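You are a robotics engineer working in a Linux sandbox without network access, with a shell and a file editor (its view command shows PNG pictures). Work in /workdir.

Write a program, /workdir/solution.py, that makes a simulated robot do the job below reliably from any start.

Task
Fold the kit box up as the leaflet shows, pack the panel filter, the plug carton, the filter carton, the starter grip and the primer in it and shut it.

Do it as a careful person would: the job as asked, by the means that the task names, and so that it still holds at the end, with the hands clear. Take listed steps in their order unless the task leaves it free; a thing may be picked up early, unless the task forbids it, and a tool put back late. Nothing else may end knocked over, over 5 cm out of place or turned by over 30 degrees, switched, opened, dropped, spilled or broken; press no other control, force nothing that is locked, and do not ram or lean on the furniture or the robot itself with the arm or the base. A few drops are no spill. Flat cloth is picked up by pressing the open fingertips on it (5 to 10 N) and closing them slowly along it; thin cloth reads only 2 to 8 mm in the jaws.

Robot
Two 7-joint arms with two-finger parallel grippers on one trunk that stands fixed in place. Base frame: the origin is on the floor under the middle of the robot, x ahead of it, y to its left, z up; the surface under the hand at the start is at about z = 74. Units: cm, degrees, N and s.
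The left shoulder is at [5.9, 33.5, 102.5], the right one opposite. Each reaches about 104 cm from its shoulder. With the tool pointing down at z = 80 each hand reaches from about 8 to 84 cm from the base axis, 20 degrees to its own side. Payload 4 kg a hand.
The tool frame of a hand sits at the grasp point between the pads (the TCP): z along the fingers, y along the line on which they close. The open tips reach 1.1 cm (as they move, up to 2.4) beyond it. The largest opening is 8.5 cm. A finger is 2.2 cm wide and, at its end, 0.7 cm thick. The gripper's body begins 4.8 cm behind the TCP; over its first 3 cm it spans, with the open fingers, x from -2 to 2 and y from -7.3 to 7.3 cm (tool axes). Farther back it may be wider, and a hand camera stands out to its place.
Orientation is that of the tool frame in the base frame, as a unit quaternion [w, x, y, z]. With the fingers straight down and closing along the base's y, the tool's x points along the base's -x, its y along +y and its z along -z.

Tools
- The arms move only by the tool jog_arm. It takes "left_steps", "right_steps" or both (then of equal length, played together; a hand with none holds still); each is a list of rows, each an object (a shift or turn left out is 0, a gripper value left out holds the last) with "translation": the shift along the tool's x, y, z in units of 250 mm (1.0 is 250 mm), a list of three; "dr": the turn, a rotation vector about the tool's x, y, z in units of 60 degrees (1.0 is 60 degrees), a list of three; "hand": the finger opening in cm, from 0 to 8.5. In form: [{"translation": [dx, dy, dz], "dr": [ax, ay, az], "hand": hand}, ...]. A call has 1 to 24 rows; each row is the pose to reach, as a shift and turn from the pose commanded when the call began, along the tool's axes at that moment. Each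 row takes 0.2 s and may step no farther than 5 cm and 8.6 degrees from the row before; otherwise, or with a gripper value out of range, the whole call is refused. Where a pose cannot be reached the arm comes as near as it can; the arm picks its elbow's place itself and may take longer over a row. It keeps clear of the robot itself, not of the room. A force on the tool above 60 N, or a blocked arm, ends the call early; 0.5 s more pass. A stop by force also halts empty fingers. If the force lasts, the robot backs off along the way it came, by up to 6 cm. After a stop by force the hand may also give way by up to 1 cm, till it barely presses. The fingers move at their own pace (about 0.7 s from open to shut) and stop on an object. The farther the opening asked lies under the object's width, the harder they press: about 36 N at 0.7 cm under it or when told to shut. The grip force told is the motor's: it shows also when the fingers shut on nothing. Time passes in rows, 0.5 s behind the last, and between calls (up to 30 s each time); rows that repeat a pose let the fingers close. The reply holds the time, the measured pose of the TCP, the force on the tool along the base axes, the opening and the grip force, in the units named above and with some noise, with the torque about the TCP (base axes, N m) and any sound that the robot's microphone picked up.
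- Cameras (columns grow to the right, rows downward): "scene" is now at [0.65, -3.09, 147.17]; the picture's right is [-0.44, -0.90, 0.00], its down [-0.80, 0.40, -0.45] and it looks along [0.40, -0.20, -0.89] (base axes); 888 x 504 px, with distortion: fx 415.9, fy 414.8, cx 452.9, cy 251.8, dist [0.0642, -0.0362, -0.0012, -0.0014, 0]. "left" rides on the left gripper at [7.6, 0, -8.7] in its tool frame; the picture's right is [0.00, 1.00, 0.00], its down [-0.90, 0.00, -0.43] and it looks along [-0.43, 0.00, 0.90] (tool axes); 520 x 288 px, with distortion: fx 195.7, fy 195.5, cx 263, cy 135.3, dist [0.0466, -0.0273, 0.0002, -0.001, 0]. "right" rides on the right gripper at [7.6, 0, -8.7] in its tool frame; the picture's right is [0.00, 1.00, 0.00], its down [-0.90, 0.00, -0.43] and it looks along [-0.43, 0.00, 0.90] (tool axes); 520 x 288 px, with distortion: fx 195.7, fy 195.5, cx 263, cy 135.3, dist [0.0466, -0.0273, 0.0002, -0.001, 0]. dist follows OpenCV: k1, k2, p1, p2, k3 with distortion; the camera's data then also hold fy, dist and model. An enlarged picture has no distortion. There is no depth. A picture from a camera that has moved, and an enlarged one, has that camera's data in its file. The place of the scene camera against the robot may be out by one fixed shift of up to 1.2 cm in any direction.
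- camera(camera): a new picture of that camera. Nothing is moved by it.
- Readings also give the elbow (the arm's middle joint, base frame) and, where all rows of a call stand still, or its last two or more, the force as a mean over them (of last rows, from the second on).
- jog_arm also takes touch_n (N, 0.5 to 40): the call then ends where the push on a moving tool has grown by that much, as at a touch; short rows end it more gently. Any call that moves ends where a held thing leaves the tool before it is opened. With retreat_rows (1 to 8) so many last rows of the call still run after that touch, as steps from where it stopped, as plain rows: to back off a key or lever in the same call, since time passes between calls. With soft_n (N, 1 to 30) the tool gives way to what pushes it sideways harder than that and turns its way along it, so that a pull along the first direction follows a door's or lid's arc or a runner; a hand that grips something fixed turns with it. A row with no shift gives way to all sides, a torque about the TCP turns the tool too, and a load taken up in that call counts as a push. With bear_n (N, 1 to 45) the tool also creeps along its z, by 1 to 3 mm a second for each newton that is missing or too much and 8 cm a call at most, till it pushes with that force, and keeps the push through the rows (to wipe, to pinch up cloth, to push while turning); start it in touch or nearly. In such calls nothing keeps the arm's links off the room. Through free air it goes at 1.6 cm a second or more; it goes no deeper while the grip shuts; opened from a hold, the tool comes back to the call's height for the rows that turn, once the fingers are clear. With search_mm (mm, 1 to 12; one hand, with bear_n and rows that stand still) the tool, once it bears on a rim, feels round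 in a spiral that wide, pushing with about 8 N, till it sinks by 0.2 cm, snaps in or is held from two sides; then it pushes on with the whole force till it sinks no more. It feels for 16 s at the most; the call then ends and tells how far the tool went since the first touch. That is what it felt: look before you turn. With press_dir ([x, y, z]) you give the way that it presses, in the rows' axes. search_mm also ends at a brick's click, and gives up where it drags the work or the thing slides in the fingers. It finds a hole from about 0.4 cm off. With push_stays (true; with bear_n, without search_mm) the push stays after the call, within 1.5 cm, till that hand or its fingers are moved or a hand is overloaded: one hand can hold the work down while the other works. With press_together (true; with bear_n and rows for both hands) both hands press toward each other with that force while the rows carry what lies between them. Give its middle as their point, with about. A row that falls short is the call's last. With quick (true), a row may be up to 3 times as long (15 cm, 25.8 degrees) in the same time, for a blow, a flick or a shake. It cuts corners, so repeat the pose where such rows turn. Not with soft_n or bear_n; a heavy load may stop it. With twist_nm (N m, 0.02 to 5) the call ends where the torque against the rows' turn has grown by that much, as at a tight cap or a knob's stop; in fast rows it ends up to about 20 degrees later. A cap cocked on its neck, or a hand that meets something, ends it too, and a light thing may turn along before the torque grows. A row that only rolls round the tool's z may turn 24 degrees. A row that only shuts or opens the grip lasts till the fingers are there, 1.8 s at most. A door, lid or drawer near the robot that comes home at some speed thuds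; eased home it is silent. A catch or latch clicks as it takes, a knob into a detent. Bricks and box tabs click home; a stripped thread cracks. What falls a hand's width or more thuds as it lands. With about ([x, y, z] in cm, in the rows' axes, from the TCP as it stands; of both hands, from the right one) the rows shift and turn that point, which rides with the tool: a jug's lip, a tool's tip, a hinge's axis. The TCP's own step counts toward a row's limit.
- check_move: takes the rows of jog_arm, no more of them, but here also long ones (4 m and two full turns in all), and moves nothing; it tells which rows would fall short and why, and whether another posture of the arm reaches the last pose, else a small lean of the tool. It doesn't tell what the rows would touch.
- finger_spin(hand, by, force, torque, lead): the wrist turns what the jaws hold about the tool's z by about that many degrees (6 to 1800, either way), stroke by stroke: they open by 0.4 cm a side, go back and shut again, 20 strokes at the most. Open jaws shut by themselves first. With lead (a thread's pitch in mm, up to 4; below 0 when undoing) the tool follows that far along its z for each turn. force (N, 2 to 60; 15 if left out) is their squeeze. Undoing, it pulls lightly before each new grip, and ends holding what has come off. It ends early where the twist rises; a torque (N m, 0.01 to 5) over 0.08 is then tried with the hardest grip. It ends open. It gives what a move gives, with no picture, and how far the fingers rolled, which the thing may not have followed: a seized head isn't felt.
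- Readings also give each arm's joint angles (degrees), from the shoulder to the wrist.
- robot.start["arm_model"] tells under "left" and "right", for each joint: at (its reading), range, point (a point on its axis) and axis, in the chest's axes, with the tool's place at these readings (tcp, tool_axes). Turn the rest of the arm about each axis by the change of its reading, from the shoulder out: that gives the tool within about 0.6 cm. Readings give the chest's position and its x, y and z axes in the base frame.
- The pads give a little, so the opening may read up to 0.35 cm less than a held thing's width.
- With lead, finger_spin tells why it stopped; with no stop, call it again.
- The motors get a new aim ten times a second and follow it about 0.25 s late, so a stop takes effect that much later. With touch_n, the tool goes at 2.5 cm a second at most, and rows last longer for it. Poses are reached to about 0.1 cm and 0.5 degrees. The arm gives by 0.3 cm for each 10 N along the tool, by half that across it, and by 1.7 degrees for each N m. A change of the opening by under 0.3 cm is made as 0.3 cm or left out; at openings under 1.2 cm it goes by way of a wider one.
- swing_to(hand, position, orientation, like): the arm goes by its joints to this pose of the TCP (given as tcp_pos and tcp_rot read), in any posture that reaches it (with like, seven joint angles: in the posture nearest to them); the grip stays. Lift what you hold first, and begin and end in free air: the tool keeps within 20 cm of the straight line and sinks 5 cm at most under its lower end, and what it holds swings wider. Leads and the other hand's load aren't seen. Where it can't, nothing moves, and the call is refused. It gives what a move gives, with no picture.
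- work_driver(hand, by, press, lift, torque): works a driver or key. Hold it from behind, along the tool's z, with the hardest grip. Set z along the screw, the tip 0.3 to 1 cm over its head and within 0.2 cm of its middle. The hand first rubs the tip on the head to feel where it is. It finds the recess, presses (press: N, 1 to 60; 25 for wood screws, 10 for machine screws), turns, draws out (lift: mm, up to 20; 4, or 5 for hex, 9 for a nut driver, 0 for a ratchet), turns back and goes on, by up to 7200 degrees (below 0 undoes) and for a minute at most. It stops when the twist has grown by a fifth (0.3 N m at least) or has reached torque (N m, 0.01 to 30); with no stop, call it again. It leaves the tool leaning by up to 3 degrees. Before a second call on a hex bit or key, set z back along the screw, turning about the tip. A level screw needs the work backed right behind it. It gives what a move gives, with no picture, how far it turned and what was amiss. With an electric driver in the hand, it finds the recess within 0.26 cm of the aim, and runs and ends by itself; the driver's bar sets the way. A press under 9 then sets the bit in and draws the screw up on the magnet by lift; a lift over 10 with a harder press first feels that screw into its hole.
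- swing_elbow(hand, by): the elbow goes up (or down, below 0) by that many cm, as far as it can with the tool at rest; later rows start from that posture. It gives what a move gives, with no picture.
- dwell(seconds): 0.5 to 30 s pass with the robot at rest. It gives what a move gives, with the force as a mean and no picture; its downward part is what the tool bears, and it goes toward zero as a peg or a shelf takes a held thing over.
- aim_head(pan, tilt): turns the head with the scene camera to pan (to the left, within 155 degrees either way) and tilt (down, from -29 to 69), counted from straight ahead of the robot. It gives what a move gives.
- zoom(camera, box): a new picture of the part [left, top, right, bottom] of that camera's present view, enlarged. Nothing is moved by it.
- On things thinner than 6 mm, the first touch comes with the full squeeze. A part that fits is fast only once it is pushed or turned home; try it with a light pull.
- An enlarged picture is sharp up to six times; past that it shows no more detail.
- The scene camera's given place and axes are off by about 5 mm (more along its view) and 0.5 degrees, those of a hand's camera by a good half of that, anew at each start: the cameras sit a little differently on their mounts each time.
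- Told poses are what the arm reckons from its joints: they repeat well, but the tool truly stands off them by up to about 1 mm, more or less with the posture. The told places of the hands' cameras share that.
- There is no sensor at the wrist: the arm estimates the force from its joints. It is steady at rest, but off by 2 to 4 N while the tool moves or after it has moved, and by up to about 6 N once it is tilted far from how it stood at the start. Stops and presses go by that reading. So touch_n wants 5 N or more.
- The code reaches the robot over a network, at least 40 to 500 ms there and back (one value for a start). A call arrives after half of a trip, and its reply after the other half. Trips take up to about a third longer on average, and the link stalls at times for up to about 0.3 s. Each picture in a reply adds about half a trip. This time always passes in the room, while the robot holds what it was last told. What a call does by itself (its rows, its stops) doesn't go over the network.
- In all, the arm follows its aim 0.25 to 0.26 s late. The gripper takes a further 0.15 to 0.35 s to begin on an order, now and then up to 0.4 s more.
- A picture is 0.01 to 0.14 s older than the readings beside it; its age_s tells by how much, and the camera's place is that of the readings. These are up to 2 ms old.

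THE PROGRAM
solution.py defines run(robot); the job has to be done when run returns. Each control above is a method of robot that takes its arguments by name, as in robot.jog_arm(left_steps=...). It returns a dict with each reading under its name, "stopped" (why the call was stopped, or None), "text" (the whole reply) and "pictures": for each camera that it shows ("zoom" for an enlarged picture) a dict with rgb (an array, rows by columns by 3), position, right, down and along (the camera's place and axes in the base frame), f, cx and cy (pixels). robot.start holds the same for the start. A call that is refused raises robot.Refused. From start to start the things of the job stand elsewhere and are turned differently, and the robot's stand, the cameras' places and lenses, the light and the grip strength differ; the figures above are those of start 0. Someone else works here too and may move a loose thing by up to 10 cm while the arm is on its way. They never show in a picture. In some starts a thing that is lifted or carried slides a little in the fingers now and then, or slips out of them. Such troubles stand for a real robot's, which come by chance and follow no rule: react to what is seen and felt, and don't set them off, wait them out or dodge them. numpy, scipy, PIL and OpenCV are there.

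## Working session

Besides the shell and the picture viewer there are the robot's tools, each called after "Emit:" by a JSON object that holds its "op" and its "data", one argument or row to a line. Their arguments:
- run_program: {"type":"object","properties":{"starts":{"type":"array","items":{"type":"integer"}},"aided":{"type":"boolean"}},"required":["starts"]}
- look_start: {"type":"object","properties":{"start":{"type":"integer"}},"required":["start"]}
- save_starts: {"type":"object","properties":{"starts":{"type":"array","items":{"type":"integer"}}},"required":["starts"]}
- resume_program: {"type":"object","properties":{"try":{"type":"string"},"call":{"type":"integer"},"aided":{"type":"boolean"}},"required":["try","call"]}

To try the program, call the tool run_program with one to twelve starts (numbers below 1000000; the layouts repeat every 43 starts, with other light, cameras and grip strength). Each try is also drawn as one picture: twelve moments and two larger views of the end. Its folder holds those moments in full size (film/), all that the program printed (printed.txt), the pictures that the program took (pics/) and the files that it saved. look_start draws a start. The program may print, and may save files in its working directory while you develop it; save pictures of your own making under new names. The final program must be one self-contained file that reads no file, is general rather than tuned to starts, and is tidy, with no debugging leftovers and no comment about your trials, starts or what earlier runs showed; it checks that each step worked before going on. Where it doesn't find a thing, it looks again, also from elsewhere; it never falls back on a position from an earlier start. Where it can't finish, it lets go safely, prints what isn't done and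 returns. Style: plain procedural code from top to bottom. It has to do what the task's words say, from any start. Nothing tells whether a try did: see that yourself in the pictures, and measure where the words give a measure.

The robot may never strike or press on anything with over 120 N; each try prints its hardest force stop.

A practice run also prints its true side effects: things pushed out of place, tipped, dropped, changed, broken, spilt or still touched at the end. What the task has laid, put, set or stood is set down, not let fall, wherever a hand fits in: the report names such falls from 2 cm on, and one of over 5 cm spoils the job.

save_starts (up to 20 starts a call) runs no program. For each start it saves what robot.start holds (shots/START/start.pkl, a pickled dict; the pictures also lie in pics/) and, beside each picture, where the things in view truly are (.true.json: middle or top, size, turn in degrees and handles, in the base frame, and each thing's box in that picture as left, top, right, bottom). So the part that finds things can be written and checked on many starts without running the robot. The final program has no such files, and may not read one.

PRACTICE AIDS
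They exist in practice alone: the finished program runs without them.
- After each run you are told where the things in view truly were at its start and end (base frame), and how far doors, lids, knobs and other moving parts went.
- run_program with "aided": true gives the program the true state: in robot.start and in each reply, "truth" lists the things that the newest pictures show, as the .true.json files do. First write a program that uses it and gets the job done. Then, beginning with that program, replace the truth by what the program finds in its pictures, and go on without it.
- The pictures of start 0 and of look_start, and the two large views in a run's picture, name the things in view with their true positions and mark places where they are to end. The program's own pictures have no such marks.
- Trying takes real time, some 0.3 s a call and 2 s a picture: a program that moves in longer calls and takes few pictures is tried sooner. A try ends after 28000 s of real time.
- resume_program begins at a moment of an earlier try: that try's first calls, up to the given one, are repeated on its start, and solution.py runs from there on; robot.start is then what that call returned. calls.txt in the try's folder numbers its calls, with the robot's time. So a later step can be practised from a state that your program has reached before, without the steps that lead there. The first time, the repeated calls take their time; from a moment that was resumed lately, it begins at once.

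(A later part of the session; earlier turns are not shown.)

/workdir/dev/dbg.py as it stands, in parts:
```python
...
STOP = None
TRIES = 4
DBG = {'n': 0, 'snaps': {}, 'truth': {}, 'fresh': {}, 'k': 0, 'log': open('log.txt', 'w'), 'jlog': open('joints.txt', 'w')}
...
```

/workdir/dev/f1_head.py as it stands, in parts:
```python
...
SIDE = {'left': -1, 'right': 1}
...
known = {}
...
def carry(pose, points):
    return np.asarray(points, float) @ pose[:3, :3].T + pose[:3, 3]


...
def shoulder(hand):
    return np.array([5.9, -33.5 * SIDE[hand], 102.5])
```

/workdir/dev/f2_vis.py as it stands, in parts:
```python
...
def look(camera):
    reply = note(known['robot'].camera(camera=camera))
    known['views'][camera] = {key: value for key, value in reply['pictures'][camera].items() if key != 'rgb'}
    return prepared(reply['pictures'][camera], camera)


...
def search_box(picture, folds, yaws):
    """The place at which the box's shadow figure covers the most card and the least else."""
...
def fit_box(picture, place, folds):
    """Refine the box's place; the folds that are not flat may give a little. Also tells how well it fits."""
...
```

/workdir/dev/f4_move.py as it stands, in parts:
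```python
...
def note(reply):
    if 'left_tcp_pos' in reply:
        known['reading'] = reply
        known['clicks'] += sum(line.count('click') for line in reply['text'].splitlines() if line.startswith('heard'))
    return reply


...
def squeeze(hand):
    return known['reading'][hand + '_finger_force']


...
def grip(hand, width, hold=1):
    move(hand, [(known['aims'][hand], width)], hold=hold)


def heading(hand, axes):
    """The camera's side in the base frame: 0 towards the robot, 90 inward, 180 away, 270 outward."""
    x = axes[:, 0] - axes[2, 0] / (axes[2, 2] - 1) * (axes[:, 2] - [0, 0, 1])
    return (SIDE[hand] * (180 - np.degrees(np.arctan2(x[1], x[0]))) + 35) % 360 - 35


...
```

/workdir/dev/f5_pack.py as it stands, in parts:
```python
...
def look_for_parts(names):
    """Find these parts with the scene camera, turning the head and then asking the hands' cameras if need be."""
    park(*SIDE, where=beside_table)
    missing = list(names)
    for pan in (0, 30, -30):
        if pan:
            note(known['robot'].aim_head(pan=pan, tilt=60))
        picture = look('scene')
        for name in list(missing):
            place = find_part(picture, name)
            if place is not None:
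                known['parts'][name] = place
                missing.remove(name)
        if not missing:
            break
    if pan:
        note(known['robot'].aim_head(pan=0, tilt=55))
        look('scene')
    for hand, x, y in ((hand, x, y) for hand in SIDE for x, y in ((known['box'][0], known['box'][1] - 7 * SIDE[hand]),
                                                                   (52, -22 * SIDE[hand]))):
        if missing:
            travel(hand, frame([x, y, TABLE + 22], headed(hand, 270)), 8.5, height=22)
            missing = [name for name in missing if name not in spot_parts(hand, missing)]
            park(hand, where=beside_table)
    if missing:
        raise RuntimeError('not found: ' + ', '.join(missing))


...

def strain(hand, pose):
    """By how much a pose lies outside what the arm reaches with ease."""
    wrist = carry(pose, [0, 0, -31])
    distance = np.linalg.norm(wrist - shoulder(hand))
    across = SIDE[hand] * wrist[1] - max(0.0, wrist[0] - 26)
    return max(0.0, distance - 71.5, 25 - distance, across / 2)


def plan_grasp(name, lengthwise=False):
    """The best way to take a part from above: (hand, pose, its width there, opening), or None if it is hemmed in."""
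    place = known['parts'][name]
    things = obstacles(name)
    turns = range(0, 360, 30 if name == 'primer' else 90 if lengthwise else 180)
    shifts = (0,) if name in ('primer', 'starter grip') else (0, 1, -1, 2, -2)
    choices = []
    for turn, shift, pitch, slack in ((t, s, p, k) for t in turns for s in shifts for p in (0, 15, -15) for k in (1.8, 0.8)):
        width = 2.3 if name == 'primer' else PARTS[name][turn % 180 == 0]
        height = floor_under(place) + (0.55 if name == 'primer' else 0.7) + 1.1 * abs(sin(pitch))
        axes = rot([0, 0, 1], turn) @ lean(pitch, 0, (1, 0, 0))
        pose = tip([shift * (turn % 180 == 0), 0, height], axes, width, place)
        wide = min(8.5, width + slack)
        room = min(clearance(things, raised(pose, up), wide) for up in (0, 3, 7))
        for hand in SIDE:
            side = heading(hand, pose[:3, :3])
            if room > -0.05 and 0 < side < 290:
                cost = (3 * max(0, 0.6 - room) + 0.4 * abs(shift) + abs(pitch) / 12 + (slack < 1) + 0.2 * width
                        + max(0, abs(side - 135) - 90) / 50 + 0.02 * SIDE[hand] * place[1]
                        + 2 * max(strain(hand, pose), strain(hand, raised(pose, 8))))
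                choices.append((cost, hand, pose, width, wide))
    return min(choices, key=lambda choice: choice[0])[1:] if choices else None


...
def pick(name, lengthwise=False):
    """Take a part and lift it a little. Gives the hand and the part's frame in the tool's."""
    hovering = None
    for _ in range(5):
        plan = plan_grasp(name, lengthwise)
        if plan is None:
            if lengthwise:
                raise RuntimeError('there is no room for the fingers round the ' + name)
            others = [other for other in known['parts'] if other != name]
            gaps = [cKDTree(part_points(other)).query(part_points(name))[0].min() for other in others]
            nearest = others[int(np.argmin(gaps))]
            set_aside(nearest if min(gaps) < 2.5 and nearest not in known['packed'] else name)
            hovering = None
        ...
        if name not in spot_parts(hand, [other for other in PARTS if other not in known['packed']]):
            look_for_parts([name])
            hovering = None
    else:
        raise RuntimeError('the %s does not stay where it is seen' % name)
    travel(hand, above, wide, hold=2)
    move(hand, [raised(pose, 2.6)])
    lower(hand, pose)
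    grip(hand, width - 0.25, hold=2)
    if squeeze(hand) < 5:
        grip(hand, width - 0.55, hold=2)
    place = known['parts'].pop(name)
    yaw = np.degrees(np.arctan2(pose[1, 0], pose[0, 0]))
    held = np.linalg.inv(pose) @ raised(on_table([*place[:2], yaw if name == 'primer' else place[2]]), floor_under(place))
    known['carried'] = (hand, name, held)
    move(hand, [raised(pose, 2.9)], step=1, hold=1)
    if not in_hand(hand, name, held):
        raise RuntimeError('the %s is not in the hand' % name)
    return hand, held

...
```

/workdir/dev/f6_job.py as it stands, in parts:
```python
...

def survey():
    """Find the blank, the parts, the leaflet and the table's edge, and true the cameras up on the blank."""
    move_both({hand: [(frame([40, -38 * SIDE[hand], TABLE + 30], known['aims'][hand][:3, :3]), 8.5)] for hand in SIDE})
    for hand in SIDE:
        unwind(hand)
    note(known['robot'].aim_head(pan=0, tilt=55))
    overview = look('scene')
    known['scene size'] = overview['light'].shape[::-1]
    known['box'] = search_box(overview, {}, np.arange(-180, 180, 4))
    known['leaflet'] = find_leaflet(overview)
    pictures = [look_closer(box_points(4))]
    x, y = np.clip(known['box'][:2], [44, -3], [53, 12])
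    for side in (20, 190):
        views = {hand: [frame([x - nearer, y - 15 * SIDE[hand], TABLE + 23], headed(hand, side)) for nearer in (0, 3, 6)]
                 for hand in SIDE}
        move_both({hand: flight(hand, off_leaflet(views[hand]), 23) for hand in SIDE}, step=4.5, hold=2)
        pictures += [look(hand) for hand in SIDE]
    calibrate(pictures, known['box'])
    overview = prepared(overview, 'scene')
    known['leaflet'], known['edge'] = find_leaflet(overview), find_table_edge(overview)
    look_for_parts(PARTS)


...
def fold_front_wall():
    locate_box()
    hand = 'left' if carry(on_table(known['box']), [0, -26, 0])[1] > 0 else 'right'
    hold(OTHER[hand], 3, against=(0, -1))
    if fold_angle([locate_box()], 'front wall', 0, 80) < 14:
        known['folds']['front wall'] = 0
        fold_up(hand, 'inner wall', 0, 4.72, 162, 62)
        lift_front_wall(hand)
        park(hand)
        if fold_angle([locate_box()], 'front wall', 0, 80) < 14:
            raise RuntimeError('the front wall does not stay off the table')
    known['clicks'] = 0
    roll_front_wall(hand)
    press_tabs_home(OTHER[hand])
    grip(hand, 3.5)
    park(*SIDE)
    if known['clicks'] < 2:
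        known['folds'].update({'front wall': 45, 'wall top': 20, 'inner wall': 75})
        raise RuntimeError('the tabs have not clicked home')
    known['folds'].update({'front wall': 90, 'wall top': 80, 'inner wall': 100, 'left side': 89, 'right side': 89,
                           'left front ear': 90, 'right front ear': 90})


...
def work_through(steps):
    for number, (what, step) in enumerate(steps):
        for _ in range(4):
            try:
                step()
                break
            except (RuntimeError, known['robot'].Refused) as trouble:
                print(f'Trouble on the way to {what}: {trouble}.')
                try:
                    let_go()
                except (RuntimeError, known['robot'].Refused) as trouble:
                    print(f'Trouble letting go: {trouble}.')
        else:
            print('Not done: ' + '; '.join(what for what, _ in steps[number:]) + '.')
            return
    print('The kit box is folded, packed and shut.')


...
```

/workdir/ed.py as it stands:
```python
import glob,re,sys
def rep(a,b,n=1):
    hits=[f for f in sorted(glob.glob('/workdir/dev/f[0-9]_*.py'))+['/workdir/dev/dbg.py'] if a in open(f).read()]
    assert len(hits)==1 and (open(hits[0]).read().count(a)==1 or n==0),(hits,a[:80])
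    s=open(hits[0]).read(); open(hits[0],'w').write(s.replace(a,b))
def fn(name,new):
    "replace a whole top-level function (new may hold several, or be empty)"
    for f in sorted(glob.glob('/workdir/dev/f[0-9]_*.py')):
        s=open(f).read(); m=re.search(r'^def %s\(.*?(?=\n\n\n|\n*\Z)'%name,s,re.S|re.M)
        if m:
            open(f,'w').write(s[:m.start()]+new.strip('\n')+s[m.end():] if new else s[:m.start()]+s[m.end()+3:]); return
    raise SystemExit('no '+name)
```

```bash
cd /workdir; ./lg 050_start9 145 196 | cut -c1-170 | sed 's/fold_front_wall\///; s/; the commanded pose.*//'; ./lg 050_start11 145 165 | cut -c1-170 | sed 's/fold_front_wall\///; s/; the commanded pose.*//'
```

```text
145 LOC [48.3, 0.5, -79.7] err[-0.1, 0.1, 0.1] yaw0.3 | lbe=82 ls=78 lfe=83 rbe=84 fw=25 rs=78 rfe=82 iw=72
145 ANG front wall 26 true 25.2 scene:[26]
146    . roll_front_wall/travel l[-2.6, 2.9, 0.9] F[-0, 5, 22] w0/20 r[-0.1, -10.3, 8.9] F[-0, -1, 2] w8.47/0
147    . roll_front_wall l[-2.6, 2.9, 0.9] F[-0, 5, 21] w0/20 r[0, -9.8, 3] F[0, -1, 2] w8.47/0
148    . roll_front_wall l[-2.6, 2.9, 0.9] F[1, 6, 21] w0/20 r[-0, -4.1, 6.8] F[-0, -11, -3] w8.56/1
149   TXT stopped in row 14 (right hand): the held thing left the tool
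149    . roll_front_wall l[-2.6, 3, 1] F[-1, 1, 2] w0/25 r[-0, -5.8, 5.5] F[-0, -2, 0] w3.48/0
150    . roll_front_wall l[-2.6, 3, 0.9] F[-0, 5, 22] w0/20
151    . roll_front_wall l[-2.6, 3, 0.9] F[-1, 5, 21] w0/20 r[0, -5.8, 5.5] F[-1, -3, -0] w3.48/1
152    . roll_front_wall l[-2.6, 3, 0.9] F[-1, 5, 22] w0/20 r[0, -5.5, 3.9] F[-0, 1, 10] w3.56/2
153    . roll_front_wall l[-2.6, 3, 0.9] F[-1, 5, 21] w0/20 r[-0, -4.9, 4.1] F[2, 1, 23] w3.81/10
154   TXT stopped in row 5 (right hand): the held thing left the tool
154    . roll_front_wall l[-2.5, 3, 1] F[-0, 2, -0] w0/23 r[0, -5, 3.9] F[0, -2, 1] w1.65/12
155   TXT stopped in row 3 (right hand): the held thing left the tool
155    . roll_front_wall l[-2.6, 3, 0.9] F[-2, 1, 1] w0/20
156    . roll_front_wall l[-2.6, 3, 0.9] F[-2, 1, 0] w0/20 r[0, -4.9, 4.1] F[-0, -1, 5] w1.96/2
157    . roll_front_wall l[-2.6, 3, 0.9] F[-2, 5, 21] w0/20
158    . roll_front_wall l[-2.6, 3, 0.9] F[-2, 5, 21] w0/20 r[-0, -5.3, 3.4] F[2, 11, 18] w2.09/7
159    . roll_front_wall l[-2.5, 2.7, 0.9] F[-3, 2, 22] w0/20 r[-0.1, -5.6, 3.1] F[-0, 14, 14] w1.41/17
160    . press_tabs_home l[-6, -6.8, 6.7] F[0, 1, 1] w0/24
161    . press_tabs_home l[-5.9, -6.7, 6.1] F[-3, -0, 13] w0/24
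162   TXT stopped in row 6 (right hand): the held thing left the tool
162    . press_tabs_home l[-6, -6.7, 6] F[-2, 0, 4] w0/25
163    . press_tabs_home l[-5.9, -6.7, 5.9] F[-2, -0, 5] w0/24 r[-0, -6.6, 2.4] F[-1, 4, 7] w0.92/30
164    . press_tabs_home l[-5.9, -6.7, 5.9] F[-5, -6, 26] w0/24
165    . press_tabs_home l[-5.9, -6.7, 5.9] F[-6, -7, 32] w0/24
166    . press_tabs_home l[-5.9, -6.7, 5.9] F[-8, -8, 39] w0/25
167    . press_tabs_home l[-5.9, -6.7, 5.9] F[-9, -11, 46] w0/24
168    . press_tabs_home l[-6, -6.6, 6.7] F[0, 1, -1] w0/24
169    . grip l[-6, -6.6, 6.7] F[0, 2, -1] w0/25 r[0.1, -6.8, 2.3] F[-1, 0, 4] w3.52/0
170    . park l[-24, -5.9, 15.6] F[0, -0, -2] w0/24 r[24.2, -6, 15.7] F[-1, 0, 2] w3.52/0
170 PRINT Trouble on the way to roll the front wall in: the tabs have not clicked home.
171    . let_go/park l[-52.9, 2.2, 18.6] F[0, 0, -2] w0/24
172    . let_go/park r[51.3, -16.7, 18.7] F[-1, 1, 1] w3.52/0
172 === STEP 3 roll the front wall in t=363
173 LOC [48.3, 0.4, -77.8] err[0, 0, -0] yaw0.2 | 
174    . hold/travel l[-2.4, 2.8, 9.8] F[-1, 1, -0] w0/24
175 LOC [48.3, 0.4, -77.8] err[0, 0, -0] yaw0.2 | lbe=82 ls=83 iw=77 lfe=83 rbe=83 wt=36 fw=52 rs=83
176    . hold l[-2.5, 2.9, 1.4] F[-1, 1, -0] w0/25
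177    . hold l[-2.5, 2.8, 0.9] F[-5, -0, 17] w0/20
178    . hold l[-2.5, 2.8, 0.9] F[-2, 4, 22] w0/20
179    . hold l[-2.5, 2.8, 0.9] F[0, 5, 23] w0/20
180 LOC [48.3, 0.4, -77.7] err[-0.1, 0.1, 0.1] yaw0.3 | lbe=82 ls=83 lfe=83 iw=77 rbe=83 fw=52 wt=36 rs=83
180 ANG front wall 52 true 52.2 scene:[52]
181    . roll_front_wall/travel l[-2.5, 2.8, 0.9] F[0, 5, 23] w0/20 r[-0.1, -10.4, 9.2] F[1, -2, 1] w8.51/0
182    . roll_front_wall l[-2.5, 2.8, 0.9] F[0, 5, 23] w0/20 r[-0.1, -9.8, 3.4] F[1, -1, 8] w8.56/0
183    . roll_front_wall l[-2.5, 2.8, 0.9] F[-0, 5, 23] w0/20 r[-0, -3.9, 7] F[-0, -5, -1] w8.51/1
184    . roll_front_wall l[-2.5, 2.8, 0.9] F[-0, 5, 23] w0/20 r[-0.1, -5.8, 5.6] F[-1, -2, 2] w3.52/1
185    . roll_front_wall l[-2.5, 2.8, 0.9] F[-0, 5, 23] w0/20 r[-0.1, -5.7, 3.6] F[-1, -2, 2] w3.52/0
186    . roll_front_wall l[-2.5, 2.8, 0.9] F[-0, 5, 23] w0/20 r[-0.1, -5.7, 2.8] F[-1, 0, 4] w3.52/1
187    . roll_front_wall l[-2.5, 2.8, 0.9] F[0, 5, 23] w0/20 r[-0.1, -6.3, 2.6] F[0, 2, 6] w2.09/9
188    . roll_front_wall l[-2.5, 2.8, 0.9] F[0, 5, 23] w0/20 r[-0.1, -6.8, 2.3] F[-2, 3, 1] w1.03/10
189    . press_tabs_home l[-6, -7, 6.8] F[-0, 2, -0] w0/25
190    . press_tabs_home l[-6, -6.9, 6.1] F[-3, 1, 12] w0/24
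191    . press_tabs_home l[-6, -6.9, 6] F[-6, -4, 27] w0/24
192   TXT heard: click, click
192    . press_tabs_home l[-6, -6.8, 5.9] F[-8, -4, 34] w0/20
193    . press_tabs_home l[-6, -6.8, 6.8] F[0, 2, -2] w0/24
194    . grip l[-6, -6.8, 6.8] F[0, 2, -2] w0/24 r[-0.1, -6.9, 2.4] F[0, 1, 0] w3.48/0
195    . park l[-24, -6, 15.7] F[1, 0, -1] w0/24 r[24, -6, 15.7] F[-1, 2, 0] w3.48/0
195 === STEP 4 fold the back wall t=415
196    . look_for_parts/park l[-52.9, 4.1, 18.5] F[2, -0, -0] w0/24 r[50.6, -18.4, 18.7] F[-0, -1, 1] w3.48/0
145 LOC [53.6, 12.7, -85.4] err[0, 0.1, 0.1] yaw-0.4 | rbe=80 rs=79 rfe=80 lbe=83 fw=25 ls=75 lfe=82 iw=71
145 ANG front wall 26 true 24.8 scene:[26]
146    . roll_front_wall/travel l[0, -10.1, 9.2] F[0, -0, -0] w8.48/0 r[2.4, 2.8, 0.9] F[1, 5, 20] w0/18
147    . roll_front_wall l[-0, -9.6, 3.2] F[0, 1, 1] w8.48/0 r[2.4, 2.8, 0.8] F[1, 5, 20] w0/18
148    . roll_front_wall l[-0.1, -4, 6.9] F[-1, -11, -5] w8.55/2 r[2.4, 2.9, 0.8] F[-1, 9, 20] w0/18
149   TXT stopped in row 14 (left hand): the held thing left the tool
149    . roll_front_wall l[-0.1, -5.8, 5.7] F[-3, -1, -0] w3.48/0 r[2.5, 3, 0.9] F[1, 1, -1] w0/23
150    . roll_front_wall r[2.5, 3, 0.8] F[3, 4, 23] w0/18
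151    . roll_front_wall l[-0.1, -5.9, 5.5] F[-2, -1, 1] w3.48/0 r[2.5, 3, 0.8] F[3, 4, 23] w0/18
152    . roll_front_wall l[0, -5.1, 5.3] F[-8, -4, 33] w3.8/9 r[2.5, 3, 0.8] F[2, 7, 22] w0/18
153    . roll_front_wall l[-0, -5.4, 3] F[-1, 2, 4] w3.56/2 r[2.5, 3, 0.8] F[3, 4, 24] w0/18
154    . roll_front_wall l[0.1, -5.6, 2.6] F[2, 11, 3] w2.08/5 r[2.4, 2.6, 0.8] F[5, 1, 26] w0/18
155    . roll_front_wall l[0, -5.9, 2.6] F[-1, 12, 4] w1.48/16 r[2.3, 2.4, 0.8] F[5, -2, 26] w0/18
156    . press_tabs_home r[6, -6.9, 6.8] F[1, 2, -1] w0/22
157    . press_tabs_home r[5.9, -6.7, 6.2] F[4, 1, 9] w0/22
158   TXT stopped in row 6 (left hand): the held thing left the tool
158    . press_tabs_home r[5.9, -6.6, 6] F[3, 1, 1] w0/22
159    . press_tabs_home l[0, -6.9, 2.1] F[-1, 1, -0] w0.96/2 r[5.9, -6.6, 6] F[3, 1, 1] w0/22
160    . press_tabs_home r[5.9, -6.5, 6] F[6, -3, 18] w0/22
161    . press_tabs_home r[5.9, -6.4, 5.9] F[7, -3, 22] w0/23
162   TXT heard: click, click
162    . press_tabs_home r[5.9, -6.4, 5.8] F[8, -5, 26] w0/23
163    . press_tabs_home r[6, -6.6, 6.7] F[3, 1, -2] w0/23
164    . grip l[0, -6.9, 2.3] F[-2, -0, -0] w3.48/0 r[6, -6.6, 6.7] F[3, 1, -2] w0/23
165    . park l[-24, -6, 15.7] F[0, 1, 0] w3.48/0 r[24, -5.9, 15.5] F[-1, -0, 0] w0/23
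165 === STEP 4 fold the back wall t=317
```

```bash
cd /workdir; python3 - <<'E'
from ed import *
rep('''    grip(hand, width - 0.25, hold=2)
    if squeeze(hand) < 5:
        grip(hand, width - 0.55, hold=2)
''','''    for under in (0.25, 0.55, 0.85, 1.15):
        grip(hand, width - under, hold=2)
        if squeeze(hand) >= 5:
            break
''')
rep('''    known['clicks'] = 0
''','')
fn('strain','''
def strain(hand, pose):
    """By how much a pose lies outside what the arm reaches with ease."""
    wrist = carry(pose, [0, 0, -31])
    arm = wrist - shoulder(hand)
    distance = np.linalg.norm(arm)
    across = SIDE[hand] * wrist[1] - max(0.0, wrist[0] - 26)
    last_joint = 183 - SIDE[hand] * np.degrees(np.arctan2(arm[1], arm[0])) - heading(hand, pose[:3, :3])
    return max(0.0, distance - 71.5, 25 - distance, across / 2, (abs(last_joint) - 145) / 5)
''')
rep("            if room > -0.05 and 0 < side < 290:","            if room > -0.05 and side < 300:")
rep('''        for _ in range(4):
            try:''','''        for _ in range(5):
            try:''')
rep('''def survey():''','''def find_blank():
    """Turn the head until the scene camera shows the flat blank. Gives the picture."""
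    for known['pan'] in (0, 25, -25):
        note(known['robot'].aim_head(pan=known['pan'], tilt=55))
        picture = look('scene')
        known['box'] = search_box(picture, {}, np.arange(-180, 180, 4))
        if fit_box(picture, known['box'], {})[1] > 0.4:
            return picture
    raise RuntimeError('the blank is not found')


def survey():''')
rep('''    note(known['robot'].aim_head(pan=0, tilt=55))
    overview = look('scene')
    known['scene size'] = overview['light'].shape[::-1]
    known['box'] = search_box(overview, {}, np.arange(-180, 180, 4))
''','''    overview = find_blank()
    known['scene size'] = overview['light'].shape[::-1]
''')
rep('''        note(known['robot'].aim_head(pan=0, tilt=55))
        look('scene')''','''        note(known['robot'].aim_head(pan=known['pan'], tilt=55))
        look('scene')''')
rep("aim_head(pan=pan, tilt=60)","aim_head(pan=known['pan'] + pan, tilt=60)")
rep('''    for known['pan'] in (0, 25, -25):
        note(known['robot'].aim_head(pan=known['pan'], tilt=55))
''','''    for pan in (0, 25, -25):
        note(known['robot'].aim_head(pan=pan, tilt=55))
''')
rep('''        known['box'] = search_box(picture, {}, np.arange(-180, 180, 4))
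''','''        known['pan'], known['box'] = pan, search_box(picture, {}, np.arange(-180, 180, 4))
''')
E
sed -i 's/^TRIES = 4/TRIES = 4/' dev/dbg.py; ./mk tries=3; ./lg 050_start11 248 262 | cut -c1-150;  ./lg 050_start11 376 382 | cut -c1-150; ./lg 050_start9 417 423 | grep -v "  \. "| cut -c1-150
```

```text
248 LOC [45, 13.9, -84.1] err[0.1, 0.1, 0.1] yaw-0.1 | ls=88 lw=90 lbe=84 wt=74 iw=104 fw=90 bw=36
248 PLACE [45, 13.9, -84.1] -> [45, 13.9, -84.1] [] edge 28.25
248 === STEP 7 pack the plug carton t=475
248 GRASP plug carton ('left', [35.2, 41.8, 77.1], 157, [0, 0, -1], 2.2, 4)
249    . pick/travel l[-28.8, -6.8, 10.1] F[-1, 1, 0] w8.48/0
250 GRASP plug carton ('left', [34.9, 41.9, 77.1], 157, [0, 0, -1], 2.2, 4)
251    . pick/travel l[-28.9, -7.1, 8.8] F[-1, -0, -0] w4/0
252    . pack/pick l[-28.9, -7.1, 3.4] F[-1, -1, -1] w4/0
253    . pick/lower l[-29, -7.1, 0.8] F[-0, -0, 0] w4/0
254    . pick/grip l[-29, -7.1, 0.6] F[-0, -0, 0] w2/0
255    . pick/grip l[-29, -7.1, 0.6] F[-1, -0, 0] w1.68/0
256    . pack/pick l[-29, -7.1, 3.6] F[-0, -0, 0] w1.68/0
257 HELD plug carton False [10, 1.5, 2.9] 0
257 PRINT Trouble on the way to pack the plug carton: the plug carton is not in the hand.
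258    . let_go/park l[-39.3, -0, 18.6] F[1, 0, 0] w1.68/0
259    . let_go/park r[66.1, -10.9, 18.7] F[0, -1, 1] w0/23
259 === STEP 7 pack the plug carton t=492
260    . look_for_parts/park l[-39.3, -0, 18.6] F[1, 0, 0] w1.68/0 r[66.1, -10.9, 18.7] F[0, -1, 1] w0/22
261 GRASP plug carton ('left', [43.8, 36.8, 77.1], 157, [0, 0, -1], 2.2, 4)
262    . pick/travel l[-22.9, 1.1, 10] F[1, 0, -0] w8.52/0
376    . shut_lid/park l[-24, -5.9, 15.6] F[-1, -0, 0] w0/20 r[24, -6.1, 15.7] F[0, 1, 1] w0/23
377    . measure_lid/travel r[17, -0, 14] F[1, 2, 1] w8.52/0
379    . measure_lid/park r[24, -6, 17.1] F[0, -2, -0] w8.52/0
380 ANG lid 90 true 93.9 right:[90, 90] scene:[85, 96]
381 LOC [45.3, 14.1, -82.8] err[0.2, 0.1, 0.1] yaw0.2 | ls=90 lw=89 rs=90 rw=89 rfe=90 lfe=90 lbe=90 rbe=90 wt=75
381 ANG lid 87 true None right:[90, 87]
381 PRINT The kit box is folded, packed and shut.
381 PRINT end t=692
421 ANG lid 90 true 94.3 right:[90, 90] scene:[85, 96]
422 LOC [44.2, 2.1, -78.4] err[0, 0.1, 0.1] yaw-0.4 | ls=90 lw=90 rs=90 rw=89 rfe=90 lfe=90 lbe=90 rbe=90 wt=74
422 ANG lid 90 true None right:[90, 90]
422 PRINT The kit box is folded, packed and shut.
422 PRINT end t=865
```

Emit:
{"op": "run_program", "data": {
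  "starts": [4,7,12,16,19],
  "aided": true
}}

```text
start 4: the program ran to its end; ended at 397 s after 179 calls; force stops 1, the hardest at 62 N; side effects: none; picture: runs/051_start4/film.png
truly, at the start (base frame, cm): kit box middle [42.8, 16.9, 74.1], turned -103.0 degrees; panel filter middle [47.4, 37.5, 75.0], turned -94.0 degrees; kit box inside top [42.9, 16.9, 74.3], turned -103.0 degrees; plug carton middle [35.9, 37.9, 75.1], turned 20.0 degrees; filter carton middle [32.8, -19.3, 75.1], turned 25.0 degrees; starter grip middle [47.7, -16.7, 74.9], turned -161.0 degrees; primer middle [76.7, 19.6, 75.1], turned 24.0 degrees; kit box right back ear middle [49.3, 3.0, 74.1], turned to 0.0 degrees (shut 90.0, open 0.0); kit box right side middle [40.0, 5.1, 74.1], turned to 0.0 degrees (shut 90.0, open 0.0); kit box right lid wing middle [58.7, 1.8, 74.1], turned to 0.0 degrees (shut 90.0, open 0.0); kit box right front ear middle [30.5, 7.4, 74.1], turned to -0.0 degrees (shut 90.0, open 0.0); kit box back wall middle [52.1, 14.7, 74.1], turned to -0.0 degrees (shut 90.0, open 0.0); kit box lid middle [61.0, 12.6, 74.1], turned to -0.0 degrees (shut 90.0, open 0.0); kit box left side middle [45.6, 28.7, 74.1], turned to 0.0 degrees (shut 90.0, open 0.0); kit box front wall middle [33.4, 19.2, 74.1], turned to -0.0 degrees (shut 90.0, open 0.0); kit box left front ear middle [36.1, 31.0, 74.1], turned to -0.0 degrees (shut 90.0, open 0.0)
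truly, at the end (base frame, cm): kit box middle [47.4, 14.4, 74.2], turned -100.0 degrees; panel filter middle [47.4, 37.5, 75.0], turned -94.0 degrees; kit box inside top [47.6, 14.4, 74.3], turned -100.0 degrees; plug carton middle [35.9, 37.9, 75.1], turned 20.0 degrees; filter carton middle [32.8, -19.3, 75.1], turned 25.0 degrees; starter grip middle [47.7, -16.7, 74.9], turned -161.0 degrees; primer middle [76.9, 20.1, 75.1], turned 22.0 degrees; kit box left front ear middle [41.7, 23.0, 77.2], turned to 83.5 degrees (shut 90.0, open 0.0); kit box left side middle [49.2, 24.5, 76.6], turned to 77.1 degrees (shut 90.0, open 0.0); kit box left back ear middle [55.7, 20.6, 77.1], turned to 85.8 degrees (shut 90.0, open 0.0); kit box inner wall middle [35.9, 16.5, 78.9], turned to 71.5 degrees (shut 90.0, open 0.0); kit box wall top middle [35.7, 16.6, 76.4], turned to 5.5 degrees (shut 90.0, open 0.0); kit box front wall middle [38.2, 16.1, 75.2], turned to 24.8 degrees (shut 90.0, open 0.0)
truly, parts that move: kit box right back ear turns from 90 (shut) to 0 (open) degrees: 0 at the start, -41.9 to 157 on the way, 81.1 at the end; kit box right side turns from 90 (shut) to 0 (open) degrees: 0 at the start, 0 to 151.1 on the way, 77.8 at the end; kit box right lid wing turns from 90 (shut) to 0 (open) degrees: 0 at the start, 0 to 0 on the way, 0 at the end; kit box right front ear turns from 90 (shut) to 0 (open) degrees: -0 at the start, -41.9 to 158.1 on the way, 82.7 at the end; kit box back wall turns from 90 (shut) to 0 (open) degrees: -0 at the start, -0 to -0 on the way, 0 at the end; kit box lid turns from 90 (shut) to 0 (open) degrees: -0 at the start, -0 to -0 on the way, -0 at the end; kit box left side turns from 90 (shut) to 0 (open) degrees: 0 at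 the start, 0 to 149.2 on the way, 77.1 at the end; kit box front wall turns from 90 (shut) to 0 (open) degrees: -0 at the start, -0 to 55.3 on the way, 24.8 at the end
159 Trouble on the way to roll the front wall in: a pose is out of reach.
170 Trouble on the way to roll the front wall in: a pose is out of reach.
177 Trouble on the way to roll the front wall in: stopped in row 4 (right hand): the force on the tool passed its limit at 62 N (the readings are from after the stop); the commanded pose is now the measured one.
179 stopped by harness
179 end t=397

start 7: the program ran to its end; ended at 660 s after 318 calls; force stops 0; side effects: none; picture: runs/051_start7/film.png
truly, at the start (base frame, cm): kit box middle [47.8, 11.4, 74.1], turned -113.0 degrees; panel filter middle [62.1, 30.6, 75.0], turned -18.0 degrees; kit box inside top [47.9, 11.4, 74.3], turned -113.0 degrees; plug carton middle [27.4, 30.2, 75.1], turned -47.0 degrees; filter carton middle [49.0, -20.1, 75.1], turned 110.0 degrees; starter grip middle [35.3, -14.4, 74.9], turned 111.0 degrees; primer middle [51.1, 30.3, 75.1], turned 153.0 degrees; kit box right side middle [43.0, 0.3, 74.1], turned to 0.0 degrees (shut 90.0, open 0.0); kit box right front ear middle [34.1, 4.1, 74.1], turned to -0.0 degrees (shut 90.0, open 0.0); kit box left front ear middle [43.6, 26.4, 74.1], turned to -0.0 degrees (shut 90.0, open 0.0); kit box left side middle [52.5, 22.6, 74.1], turned to 0.0 degrees (shut 90.0, open 0.0); kit box right back ear middle [51.8, -3.4, 74.1], turned to 0.0 degrees (shut 90.0, open 0.0); kit box front wall middle [38.9, 15.2, 74.1], turned to -0.0 degrees (shut 90.0, open 0.0); kit box wall top middle [36.4, 16.3, 74.1], turned to -0.0 degrees (shut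 90.0, open 0.0); kit box left back ear middle [61.3, 18.8, 74.1], turned to 0.0 degrees (shut 90.0, open 0.0); kit box inner wall middle [33.8, 17.4, 74.1], turned to -0.0 degrees (shut 90.0, open 0.0)
truly, at the end (base frame, cm): kit box middle [44.0, 11.9, 74.1], turned -95.0 degrees; panel filter middle [62.1, 30.6, 75.0], turned -18.0 degrees; kit box inside top [44.2, 11.9, 74.3], turned -95.0 degrees; plug carton middle [40.4, 40.6, 75.1], turned -8.0 degrees; filter carton middle [49.0, -20.1, 75.1], turned 110.0 degrees; starter grip middle [35.3, -14.4, 74.9], turned 111.0 degrees; primer middle [51.1, 30.3, 75.1], turned 153.0 degrees; kit box left side middle [44.8, 21.6, 76.6], turned to 88.5 degrees (shut 90.0, open 0.0); kit box left lid wing middle [60.3, 19.8, 82.6], turned to 90.8 degrees (shut 90.0, open 0.0); kit box left back ear middle [51.7, 18.3, 76.7], turned to 83.6 degrees (shut 90.0, open 0.0); leaflet middle [79.2, -34.7, 87.3], turned -97.0 degrees; kit box wall top middle [37.2, 12.5, 79.2], turned to 73.5 degrees (shut 90.0, open 0.0); kit box inner wall middle [37.5, 12.5, 76.8], turned to 105.3 degrees (shut 90.0, open 0.0); kit box front wall middle [36.8, 12.5, 76.6], turned to 89.7 degrees (shut 90.0, open 0.0)
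truly, parts that move: kit box right side turns from 90 (shut) to 0 (open) degrees: 0 at the start, 0 to 150.6 on the way, 88.5 at the end; kit box right front ear turns from 90 (shut) to 0 (open) degrees: -0 at the start, -40 to 157.6 on the way, 89.8 at the end; kit box left front ear turns from 90 (shut) to 0 (open) degrees: -0 at the start, -30.9 to 157.4 on the way, 89.8 at the end; kit box left side turns from 90 (shut) to 0 (open) degrees: 0 at the start, 0 to 148.2 on the way, 88.5 at the end; kit box right back ear turns from 90 (shut) to 0 (open) degrees: 0 at the start, -39.9 to 155.4 on the way, 83.6 at the end; kit box front wall turns from 90 (shut) to 0 (open) degrees: -0 at the start, -0 to 91.3 on the way, 89.7 at the end; kit box wall top turns from 90 (shut) to 0 (open) degrees: -0 at the start, -0 to 80 on the way, 73.5 at the end; kit box left back ear turns from 90 (shut) to 0 (open) degrees: 0 at the start, -30.9 to 157 on the way, 83.6 at the end
281 Trouble on the way to pack the plug carton: a pose is out of reach.
298 Trouble on the way to pack the plug carton: a pose is out of reach.
316 Trouble on the way to pack the plug carton: the plug carton is not in the hand.
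318 stopped by harness
318 end t=660

start 12: the program ran to its end; ended at 841 s after 390 calls; force stops 0; side effects: none; picture: runs/051_start12/film.png
truly, at the start (base frame, cm): kit box middle [45.2, 2.3, 74.1], turned -83.0 degrees; panel filter middle [39.1, 22.9, 75.0], turned -10.0 degrees; kit box inside top [45.4, 2.3, 74.3], turned -83.0 degrees; plug carton middle [49.2, 23.7, 75.1], turned -154.0 degrees; filter carton middle [32.0, -24.6, 75.1], turned -98.0 degrees; starter grip middle [69.1, -19.1, 74.9], turned 153.0 degrees; primer middle [29.1, 26.6, 75.1], turned 40.0 degrees; kit box left back ear middle [53.3, 15.4, 74.1], turned to 0.0 degrees (shut 90.0, open 0.0); kit box left side middle [43.8, 14.3, 74.1], turned to 0.0 degrees (shut 90.0, open 0.0); kit box right back ear middle [56.1, -8.6, 74.1], turned to 0.0 degrees (shut 90.0, open 0.0); kit box right side middle [46.6, -9.7, 74.1], turned to 0.0 degrees (shut 90.0, open 0.0); kit box left lid wing middle [62.8, 15.5, 74.1], turned to 0.0 degrees (shut 90.0, open 0.0); kit box left front ear middle [34.1, 13.2, 74.1], turned to -0.0 degrees (shut 90.0, open 0.0); kit box right lid wing middle [65.4, -6.4, 74.1], turned to 0.0 degrees (shut 90.0, open 0.0); kit box right front ear middle [37.0, -10.9, 74.1], turned to -0.0 degrees (shut 90.0, open 0.0); kit box back wall middle [54.8, 3.4, 74.1], turned to -0.0 degrees (shut 90.0, open 0.0)
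truly, at the end (base frame, cm): kit box middle [44.3, 5.9, 74.1], turned -78.0 degrees; panel filter middle [42.0, 10.2, 75.3], turned 12.0 degrees; kit box inside top [44.5, 6.0, 74.3], turned -78.0 degrees; plug carton middle [47.3, 10.6, 75.4], turned 102.0 degrees; filter carton middle [43.6, 0.4, 75.4], turned -168.0 degrees; starter grip middle [48.6, 2.1, 75.2], turned -78.0 degrees; primer middle [43.0, 5.0, 75.4], turned -38.0 degrees; kit box left side middle [42.3, 15.4, 76.6], turned to 89.6 degrees (shut 90.0, open 0.0); kit box right side middle [46.4, -3.5, 76.6], turned to 89.6 degrees (shut 90.0, open 0.0); kit box left lid wing middle [42.8, 15.0, 77.0], turned to 89.6 degrees (shut 90.0, open 0.0); kit box right lid wing middle [46.8, -3.0, 77.0], turned to 89.6 degrees (shut 90.0, open 0.0); kit box left front ear middle [36.2, 11.1, 76.6], turned to 89.6 degrees (shut 90.0, open 0.0); kit box left back ear middle [49.5, 14.2, 76.6], turned to 89.8 degrees (shut 90.0, open 0.0); kit box right back ear middle [52.5, 0.6, 76.6], turned to 89.8 degrees (shut 90.0, open 0.0); kit box wall top middle [37.6, 4.5, 79.1], turned to 74.5 degrees (shut 90.0, open 0.0); kit box lid middle [45.0, 6.1, 78.8], turned to 94.3 degrees (shut 90.0, open 0.0)
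truly, parts that move: kit box left back ear turns from 90 (shut) to 0 (open) degrees: 0 at the start, -37 to 155 on the way, 89.8 at the end; kit box left side turns from 90 (shut) to 0 (open) degrees: 0 at the start, 0 to 149.8 on the way, 89.6 at the end; kit box right back ear turns from 90 (shut) to 0 (open) degrees: 0 at the start, -36.9 to 157.1 on the way, 89.8 at the end; kit box right side turns from 90 (shut) to 0 (open) degrees: 0 at the start, 0 to 149.8 on the way, 89.6 at the end; kit box left lid wing turns from 90 (shut) to 0 (open) degrees: 0 at the start, 0 to 170.2 on the way, 89.6 at the end; kit box left front ear turns from 90 (shut) to 0 (open) degrees: -0 at the start, -37.1 to 159.1 on the way, 89.6 at the end; kit box right lid wing turns from 90 (shut) to 0 (open) degrees: 0 at the start, 0 to 169.8 on the way, 89.6 at the end; kit box right front ear turns from 90 (shut) to 0 (open) degrees: -0 at the start, -37 to 158.1 on the way, 89.6 at the end
149 Trouble on the way to roll the front wall in: a pose is out of reach.
150 Trouble letting go: stopped in row 1 (left hand): the arm was blocked (arm near the robot's body); the commanded pose is now the measured one.
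390 The kit box is folded, packed and shut.
390 end t=838

start 16: the program ran to its end; ended at 347 s after 172 calls; force stops 0; side effects: kit box is still touched; kit box roll is still touched; picture: runs/051_start16/film.png
truly, at the start (base frame, cm): kit box middle [43.1, -1.0, 74.1], turned -91.0 degrees; panel filter middle [27.9, 20.7, 75.0], turned -103.0 degrees; kit box inside top [43.3, -1.0, 74.3], turned -91.0 degrees; plug carton middle [43.9, 34.2, 75.1], turned 138.0 degrees; filter carton middle [32.5, -26.0, 75.1], turned 100.0 degrees; starter grip middle [43.6, -21.8, 74.9], turned 120.0 degrees; primer middle [63.9, 19.1, 75.1], turned 60.0 degrees; kit box right back ear middle [52.4, -13.3, 74.1], turned to 0.0 degrees (shut 90.0, open 0.0); kit box right side middle [42.8, -13.1, 74.1], turned to 0.0 degrees (shut 90.0, open 0.0); kit box right lid wing middle [61.8, -12.5, 74.1], turned to 0.0 degrees (shut 90.0, open 0.0); kit box back wall middle [52.7, -1.2, 74.1], turned to -0.0 degrees (shut 90.0, open 0.0); kit box lid middle [61.8, -1.5, 74.1], turned to 0.0 degrees (shut 90.0, open 0.0); kit box right front ear middle [33.1, -12.9, 74.1], turned to -0.0 degrees (shut 90.0, open 0.0); kit box lid flap middle [70.5, -1.7, 74.1], turned to 0.0 degrees (shut 90.0, open 0.0); kit box front wall middle [33.5, -0.8, 74.1], turned to -0.0 degrees (shut 90.0, open 0.0); kit box left side middle [43.4, 11.1, 74.1], turned to 0.0 degrees (shut 90.0, open 0.0)
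truly, at the end (base frame, cm): kit box middle [51.4, 0.5, 74.1], turned -92.0 degrees; panel filter middle [27.9, 20.7, 75.0], turned -103.0 degrees; kit box inside top [51.5, 0.5, 74.3], turned -92.0 degrees; plug carton middle [43.9, 34.2, 75.1], turned 138.0 degrees; filter carton middle [32.5, -26.0, 75.1], turned 100.0 degrees; starter grip middle [43.6, -21.8, 74.9], turned 120.0 degrees; primer middle [63.9, 19.1, 75.1], turned 60.0 degrees; kit box inner wall middle [42.1, 0.8, 80.5], turned to 72.1 degrees (shut 90.0, open 0.0); kit box wall top middle [40.9, 0.9, 78.2], turned to 2.9 degrees (shut 90.0, open 0.0); kit box front wall middle [42.6, 0.8, 76.1], turned to 50.8 degrees (shut 90.0, open 0.0); kit box right back ear middle [58.2, -7.2, 77.2], turned to 83.8 degrees (shut 90.0, open 0.0); kit box right side middle [51.0, -9.7, 76.6], turned to 76.7 degrees (shut 90.0, open 0.0); kit box back wall middle [61.0, 0.2, 74.2], turned to 0.0 degrees (shut 90.0, open 0.0); kit box right front ear middle [43.9, -6.6, 77.2], turned to 82.6 degrees (shut 90.0, open 0.0); kit box left front ear middle [44.5, 8.1, 77.2], turned to 83.4 degrees (shut 90.0, open 0.0); kit box left back ear middle [58.8, 7.8, 77.1], turned to 83.0 degrees (shut 90.0, open 0.0)
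truly, parts that move: kit box right back ear turns from 90 (shut) to 0 (open) degrees: 0 at the start, -41.6 to 158.8 on the way, 83.8 at the end; kit box right side turns from 90 (shut) to 0 (open) degrees: 0 at the start, 0 to 151.1 on the way, 76.7 at the end; kit box right lid wing turns from 90 (shut) to 0 (open) degrees: 0 at the start, 0 to 0 on the way, 0 at the end; kit box back wall turns from 90 (shut) to 0 (open) degrees: -0 at the start, -0 to 0.8 on the way, 0 at the end; kit box lid turns from 90 (shut) to 0 (open) degrees: 0 at the start, 0 to 0 on the way, -0 at the end; kit box right front ear turns from 90 (shut) to 0 (open) degrees: -0 at the start, -41.6 to 158.6 on the way, 82.6 at the end; kit box lid flap turns from 90 (shut) to 0 (open) degrees: 0 at the start, 0 to 0 on the way, 0 at the end; kit box front wall turns from 90 (shut) to 0 (open) degrees: -0 at the start, -0 to 85.3 on the way, 50.8 at the end
149 Trouble on the way to roll the front wall in: a pose is out of reach.
150 Trouble letting go: stopped in row 1 (left hand): the arm was blocked (arm near the robot's body); the commanded pose is now the measured one.
160 Trouble on the way to roll the front wall in: stopped in row 1 (left hand): the arm was blocked (arm near the robot's body); the commanded pose is now the measured one.
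161 Trouble letting go: stopped in row 1 (left hand): the arm was blocked (arm near the robot's body); the commanded pose is now the measured one.
171 Trouble on the way to roll the front wall in: stopped in row 1 (left hand): the arm was blocked (arm near the robot's body); the commanded pose is now the measured one.
172 Trouble letting go: stopped in row 1 (left hand): the arm was blocked (arm near the robot's body); the commanded pose is now the measured one.
172 stopped by harness
172 end t=347

start 19: the program ran to its end; ended at 683 s after 368 calls; force stops 0; side effects: none; picture: runs/051_start19/film.png
truly, at the start (base frame, cm): kit box middle [56.7, 12.8, 74.1], turned -88.0 degrees; panel filter middle [32.9, 31.7, 75.0], turned 42.0 degrees; kit box inside top [56.8, 12.8, 74.3], turned -88.0 degrees; plug carton middle [31.1, 9.1, 75.1], turned 122.0 degrees; filter carton middle [32.8, -25.8, 75.1], turned 113.0 degrees; starter grip middle [56.0, -10.6, 74.9], turned 66.0 degrees; primer middle [61.6, 37.0, 75.1], turned -90.0 degrees; kit box left side middle [56.3, 24.9, 74.1], turned to 0.0 degrees (shut 90.0, open 0.0); kit box left front ear middle [46.6, 24.6, 74.1], turned to -0.0 degrees (shut 90.0, open 0.0); kit box left back ear middle [65.9, 25.2, 74.1], turned to 0.0 degrees (shut 90.0, open 0.0); kit box right side middle [57.0, 0.7, 74.1], turned to 0.0 degrees (shut 90.0, open 0.0); kit box right front ear middle [47.3, 0.4, 74.1], turned to -0.0 degrees (shut 90.0, open 0.0); kit box front wall middle [47.0, 12.5, 74.1], turned to -0.0 degrees (shut 90.0, open 0.0); kit box right back ear middle [66.6, 1.0, 74.1], turned to 0.0 degrees (shut 90.0, open 0.0); kit box wall top middle [44.2, 12.5, 74.1], turned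 to -0.0 degrees (shut 90.0, open 0.0); kit box back wall middle [66.3, 13.1, 74.1], turned to -0.0 degrees (shut 90.0, open 0.0)
truly, at the end (base frame, cm): kit box middle [45.1, 13.8, 74.1], turned -83.0 degrees; panel filter middle [43.1, 18.2, 75.3], turned 8.0 degrees; kit box inside top [45.2, 13.8, 74.3], turned -83.0 degrees; plug carton middle [48.3, 18.0, 75.4], turned 98.0 degrees; filter carton middle [44.1, 8.4, 75.4], turned 8.0 degrees; starter grip middle [49.1, 9.8, 75.2], turned 97.0 degrees; primer middle [43.7, 12.7, 75.4], turned -171.0 degrees; kit box left side middle [43.8, 23.4, 76.6], turned to 89.6 degrees (shut 90.0, open 0.0); kit box left lid wing middle [44.3, 23.0, 77.0], turned to 89.5 degrees (shut 90.0, open 0.0); kit box right side middle [46.3, 4.2, 76.6], turned to 89.6 degrees (shut 90.0, open 0.0); kit box right lid wing middle [46.7, 4.7, 77.0], turned to 89.2 degrees (shut 90.0, open 0.0); kit box right front ear middle [39.2, 6.2, 76.6], turned to 89.6 degrees (shut 90.0, open 0.0); kit box left back ear middle [50.9, 21.6, 76.6], turned to 89.8 degrees (shut 90.0, open 0.0); kit box right back ear middle [52.7, 7.8, 76.6], turned to 89.8 degrees (shut 90.0, open 0.0); kit box wall top middle [38.3, 12.9, 79.1], turned to 74.2 degrees (shut 90.0, open 0.0); kit box lid middle [45.8, 13.9, 78.8], turned to 94.3 degrees (shut 90.0, open 0.0)
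truly, parts that move: kit box left side turns from 90 (shut) to 0 (open) degrees: 0 at the start, 0 to 149.7 on the way, 89.6 at the end; kit box left front ear turns from 90 (shut) to 0 (open) degrees: -0 at the start, -36.6 to 158.9 on the way, 89.6 at the end; kit box left back ear turns from 90 (shut) to 0 (open) degrees: 0 at the start, -36.5 to 157.1 on the way, 89.8 at the end; kit box right side turns from 90 (shut) to 0 (open) degrees: 0 at the start, 0 to 150.2 on the way, 89.6 at the end; kit box right front ear turns from 90 (shut) to 0 (open) degrees: -0 at the start, -38.7 to 156.2 on the way, 89.6 at the end; kit box front wall turns from 90 (shut) to 0 (open) degrees: -0 at the start, -0 to 90.5 on the way, 89.7 at the end; kit box right back ear turns from 90 (shut) to 0 (open) degrees: 0 at the start, -38.7 to 155.5 on the way, 89.8 at the end; kit box wall top turns from 90 (shut) to 0 (open) degrees: -0 at the start, -0 to 79.5 on the way, 74.2 at the end
368 The kit box is folded, packed and shut.
368 end t=680
```

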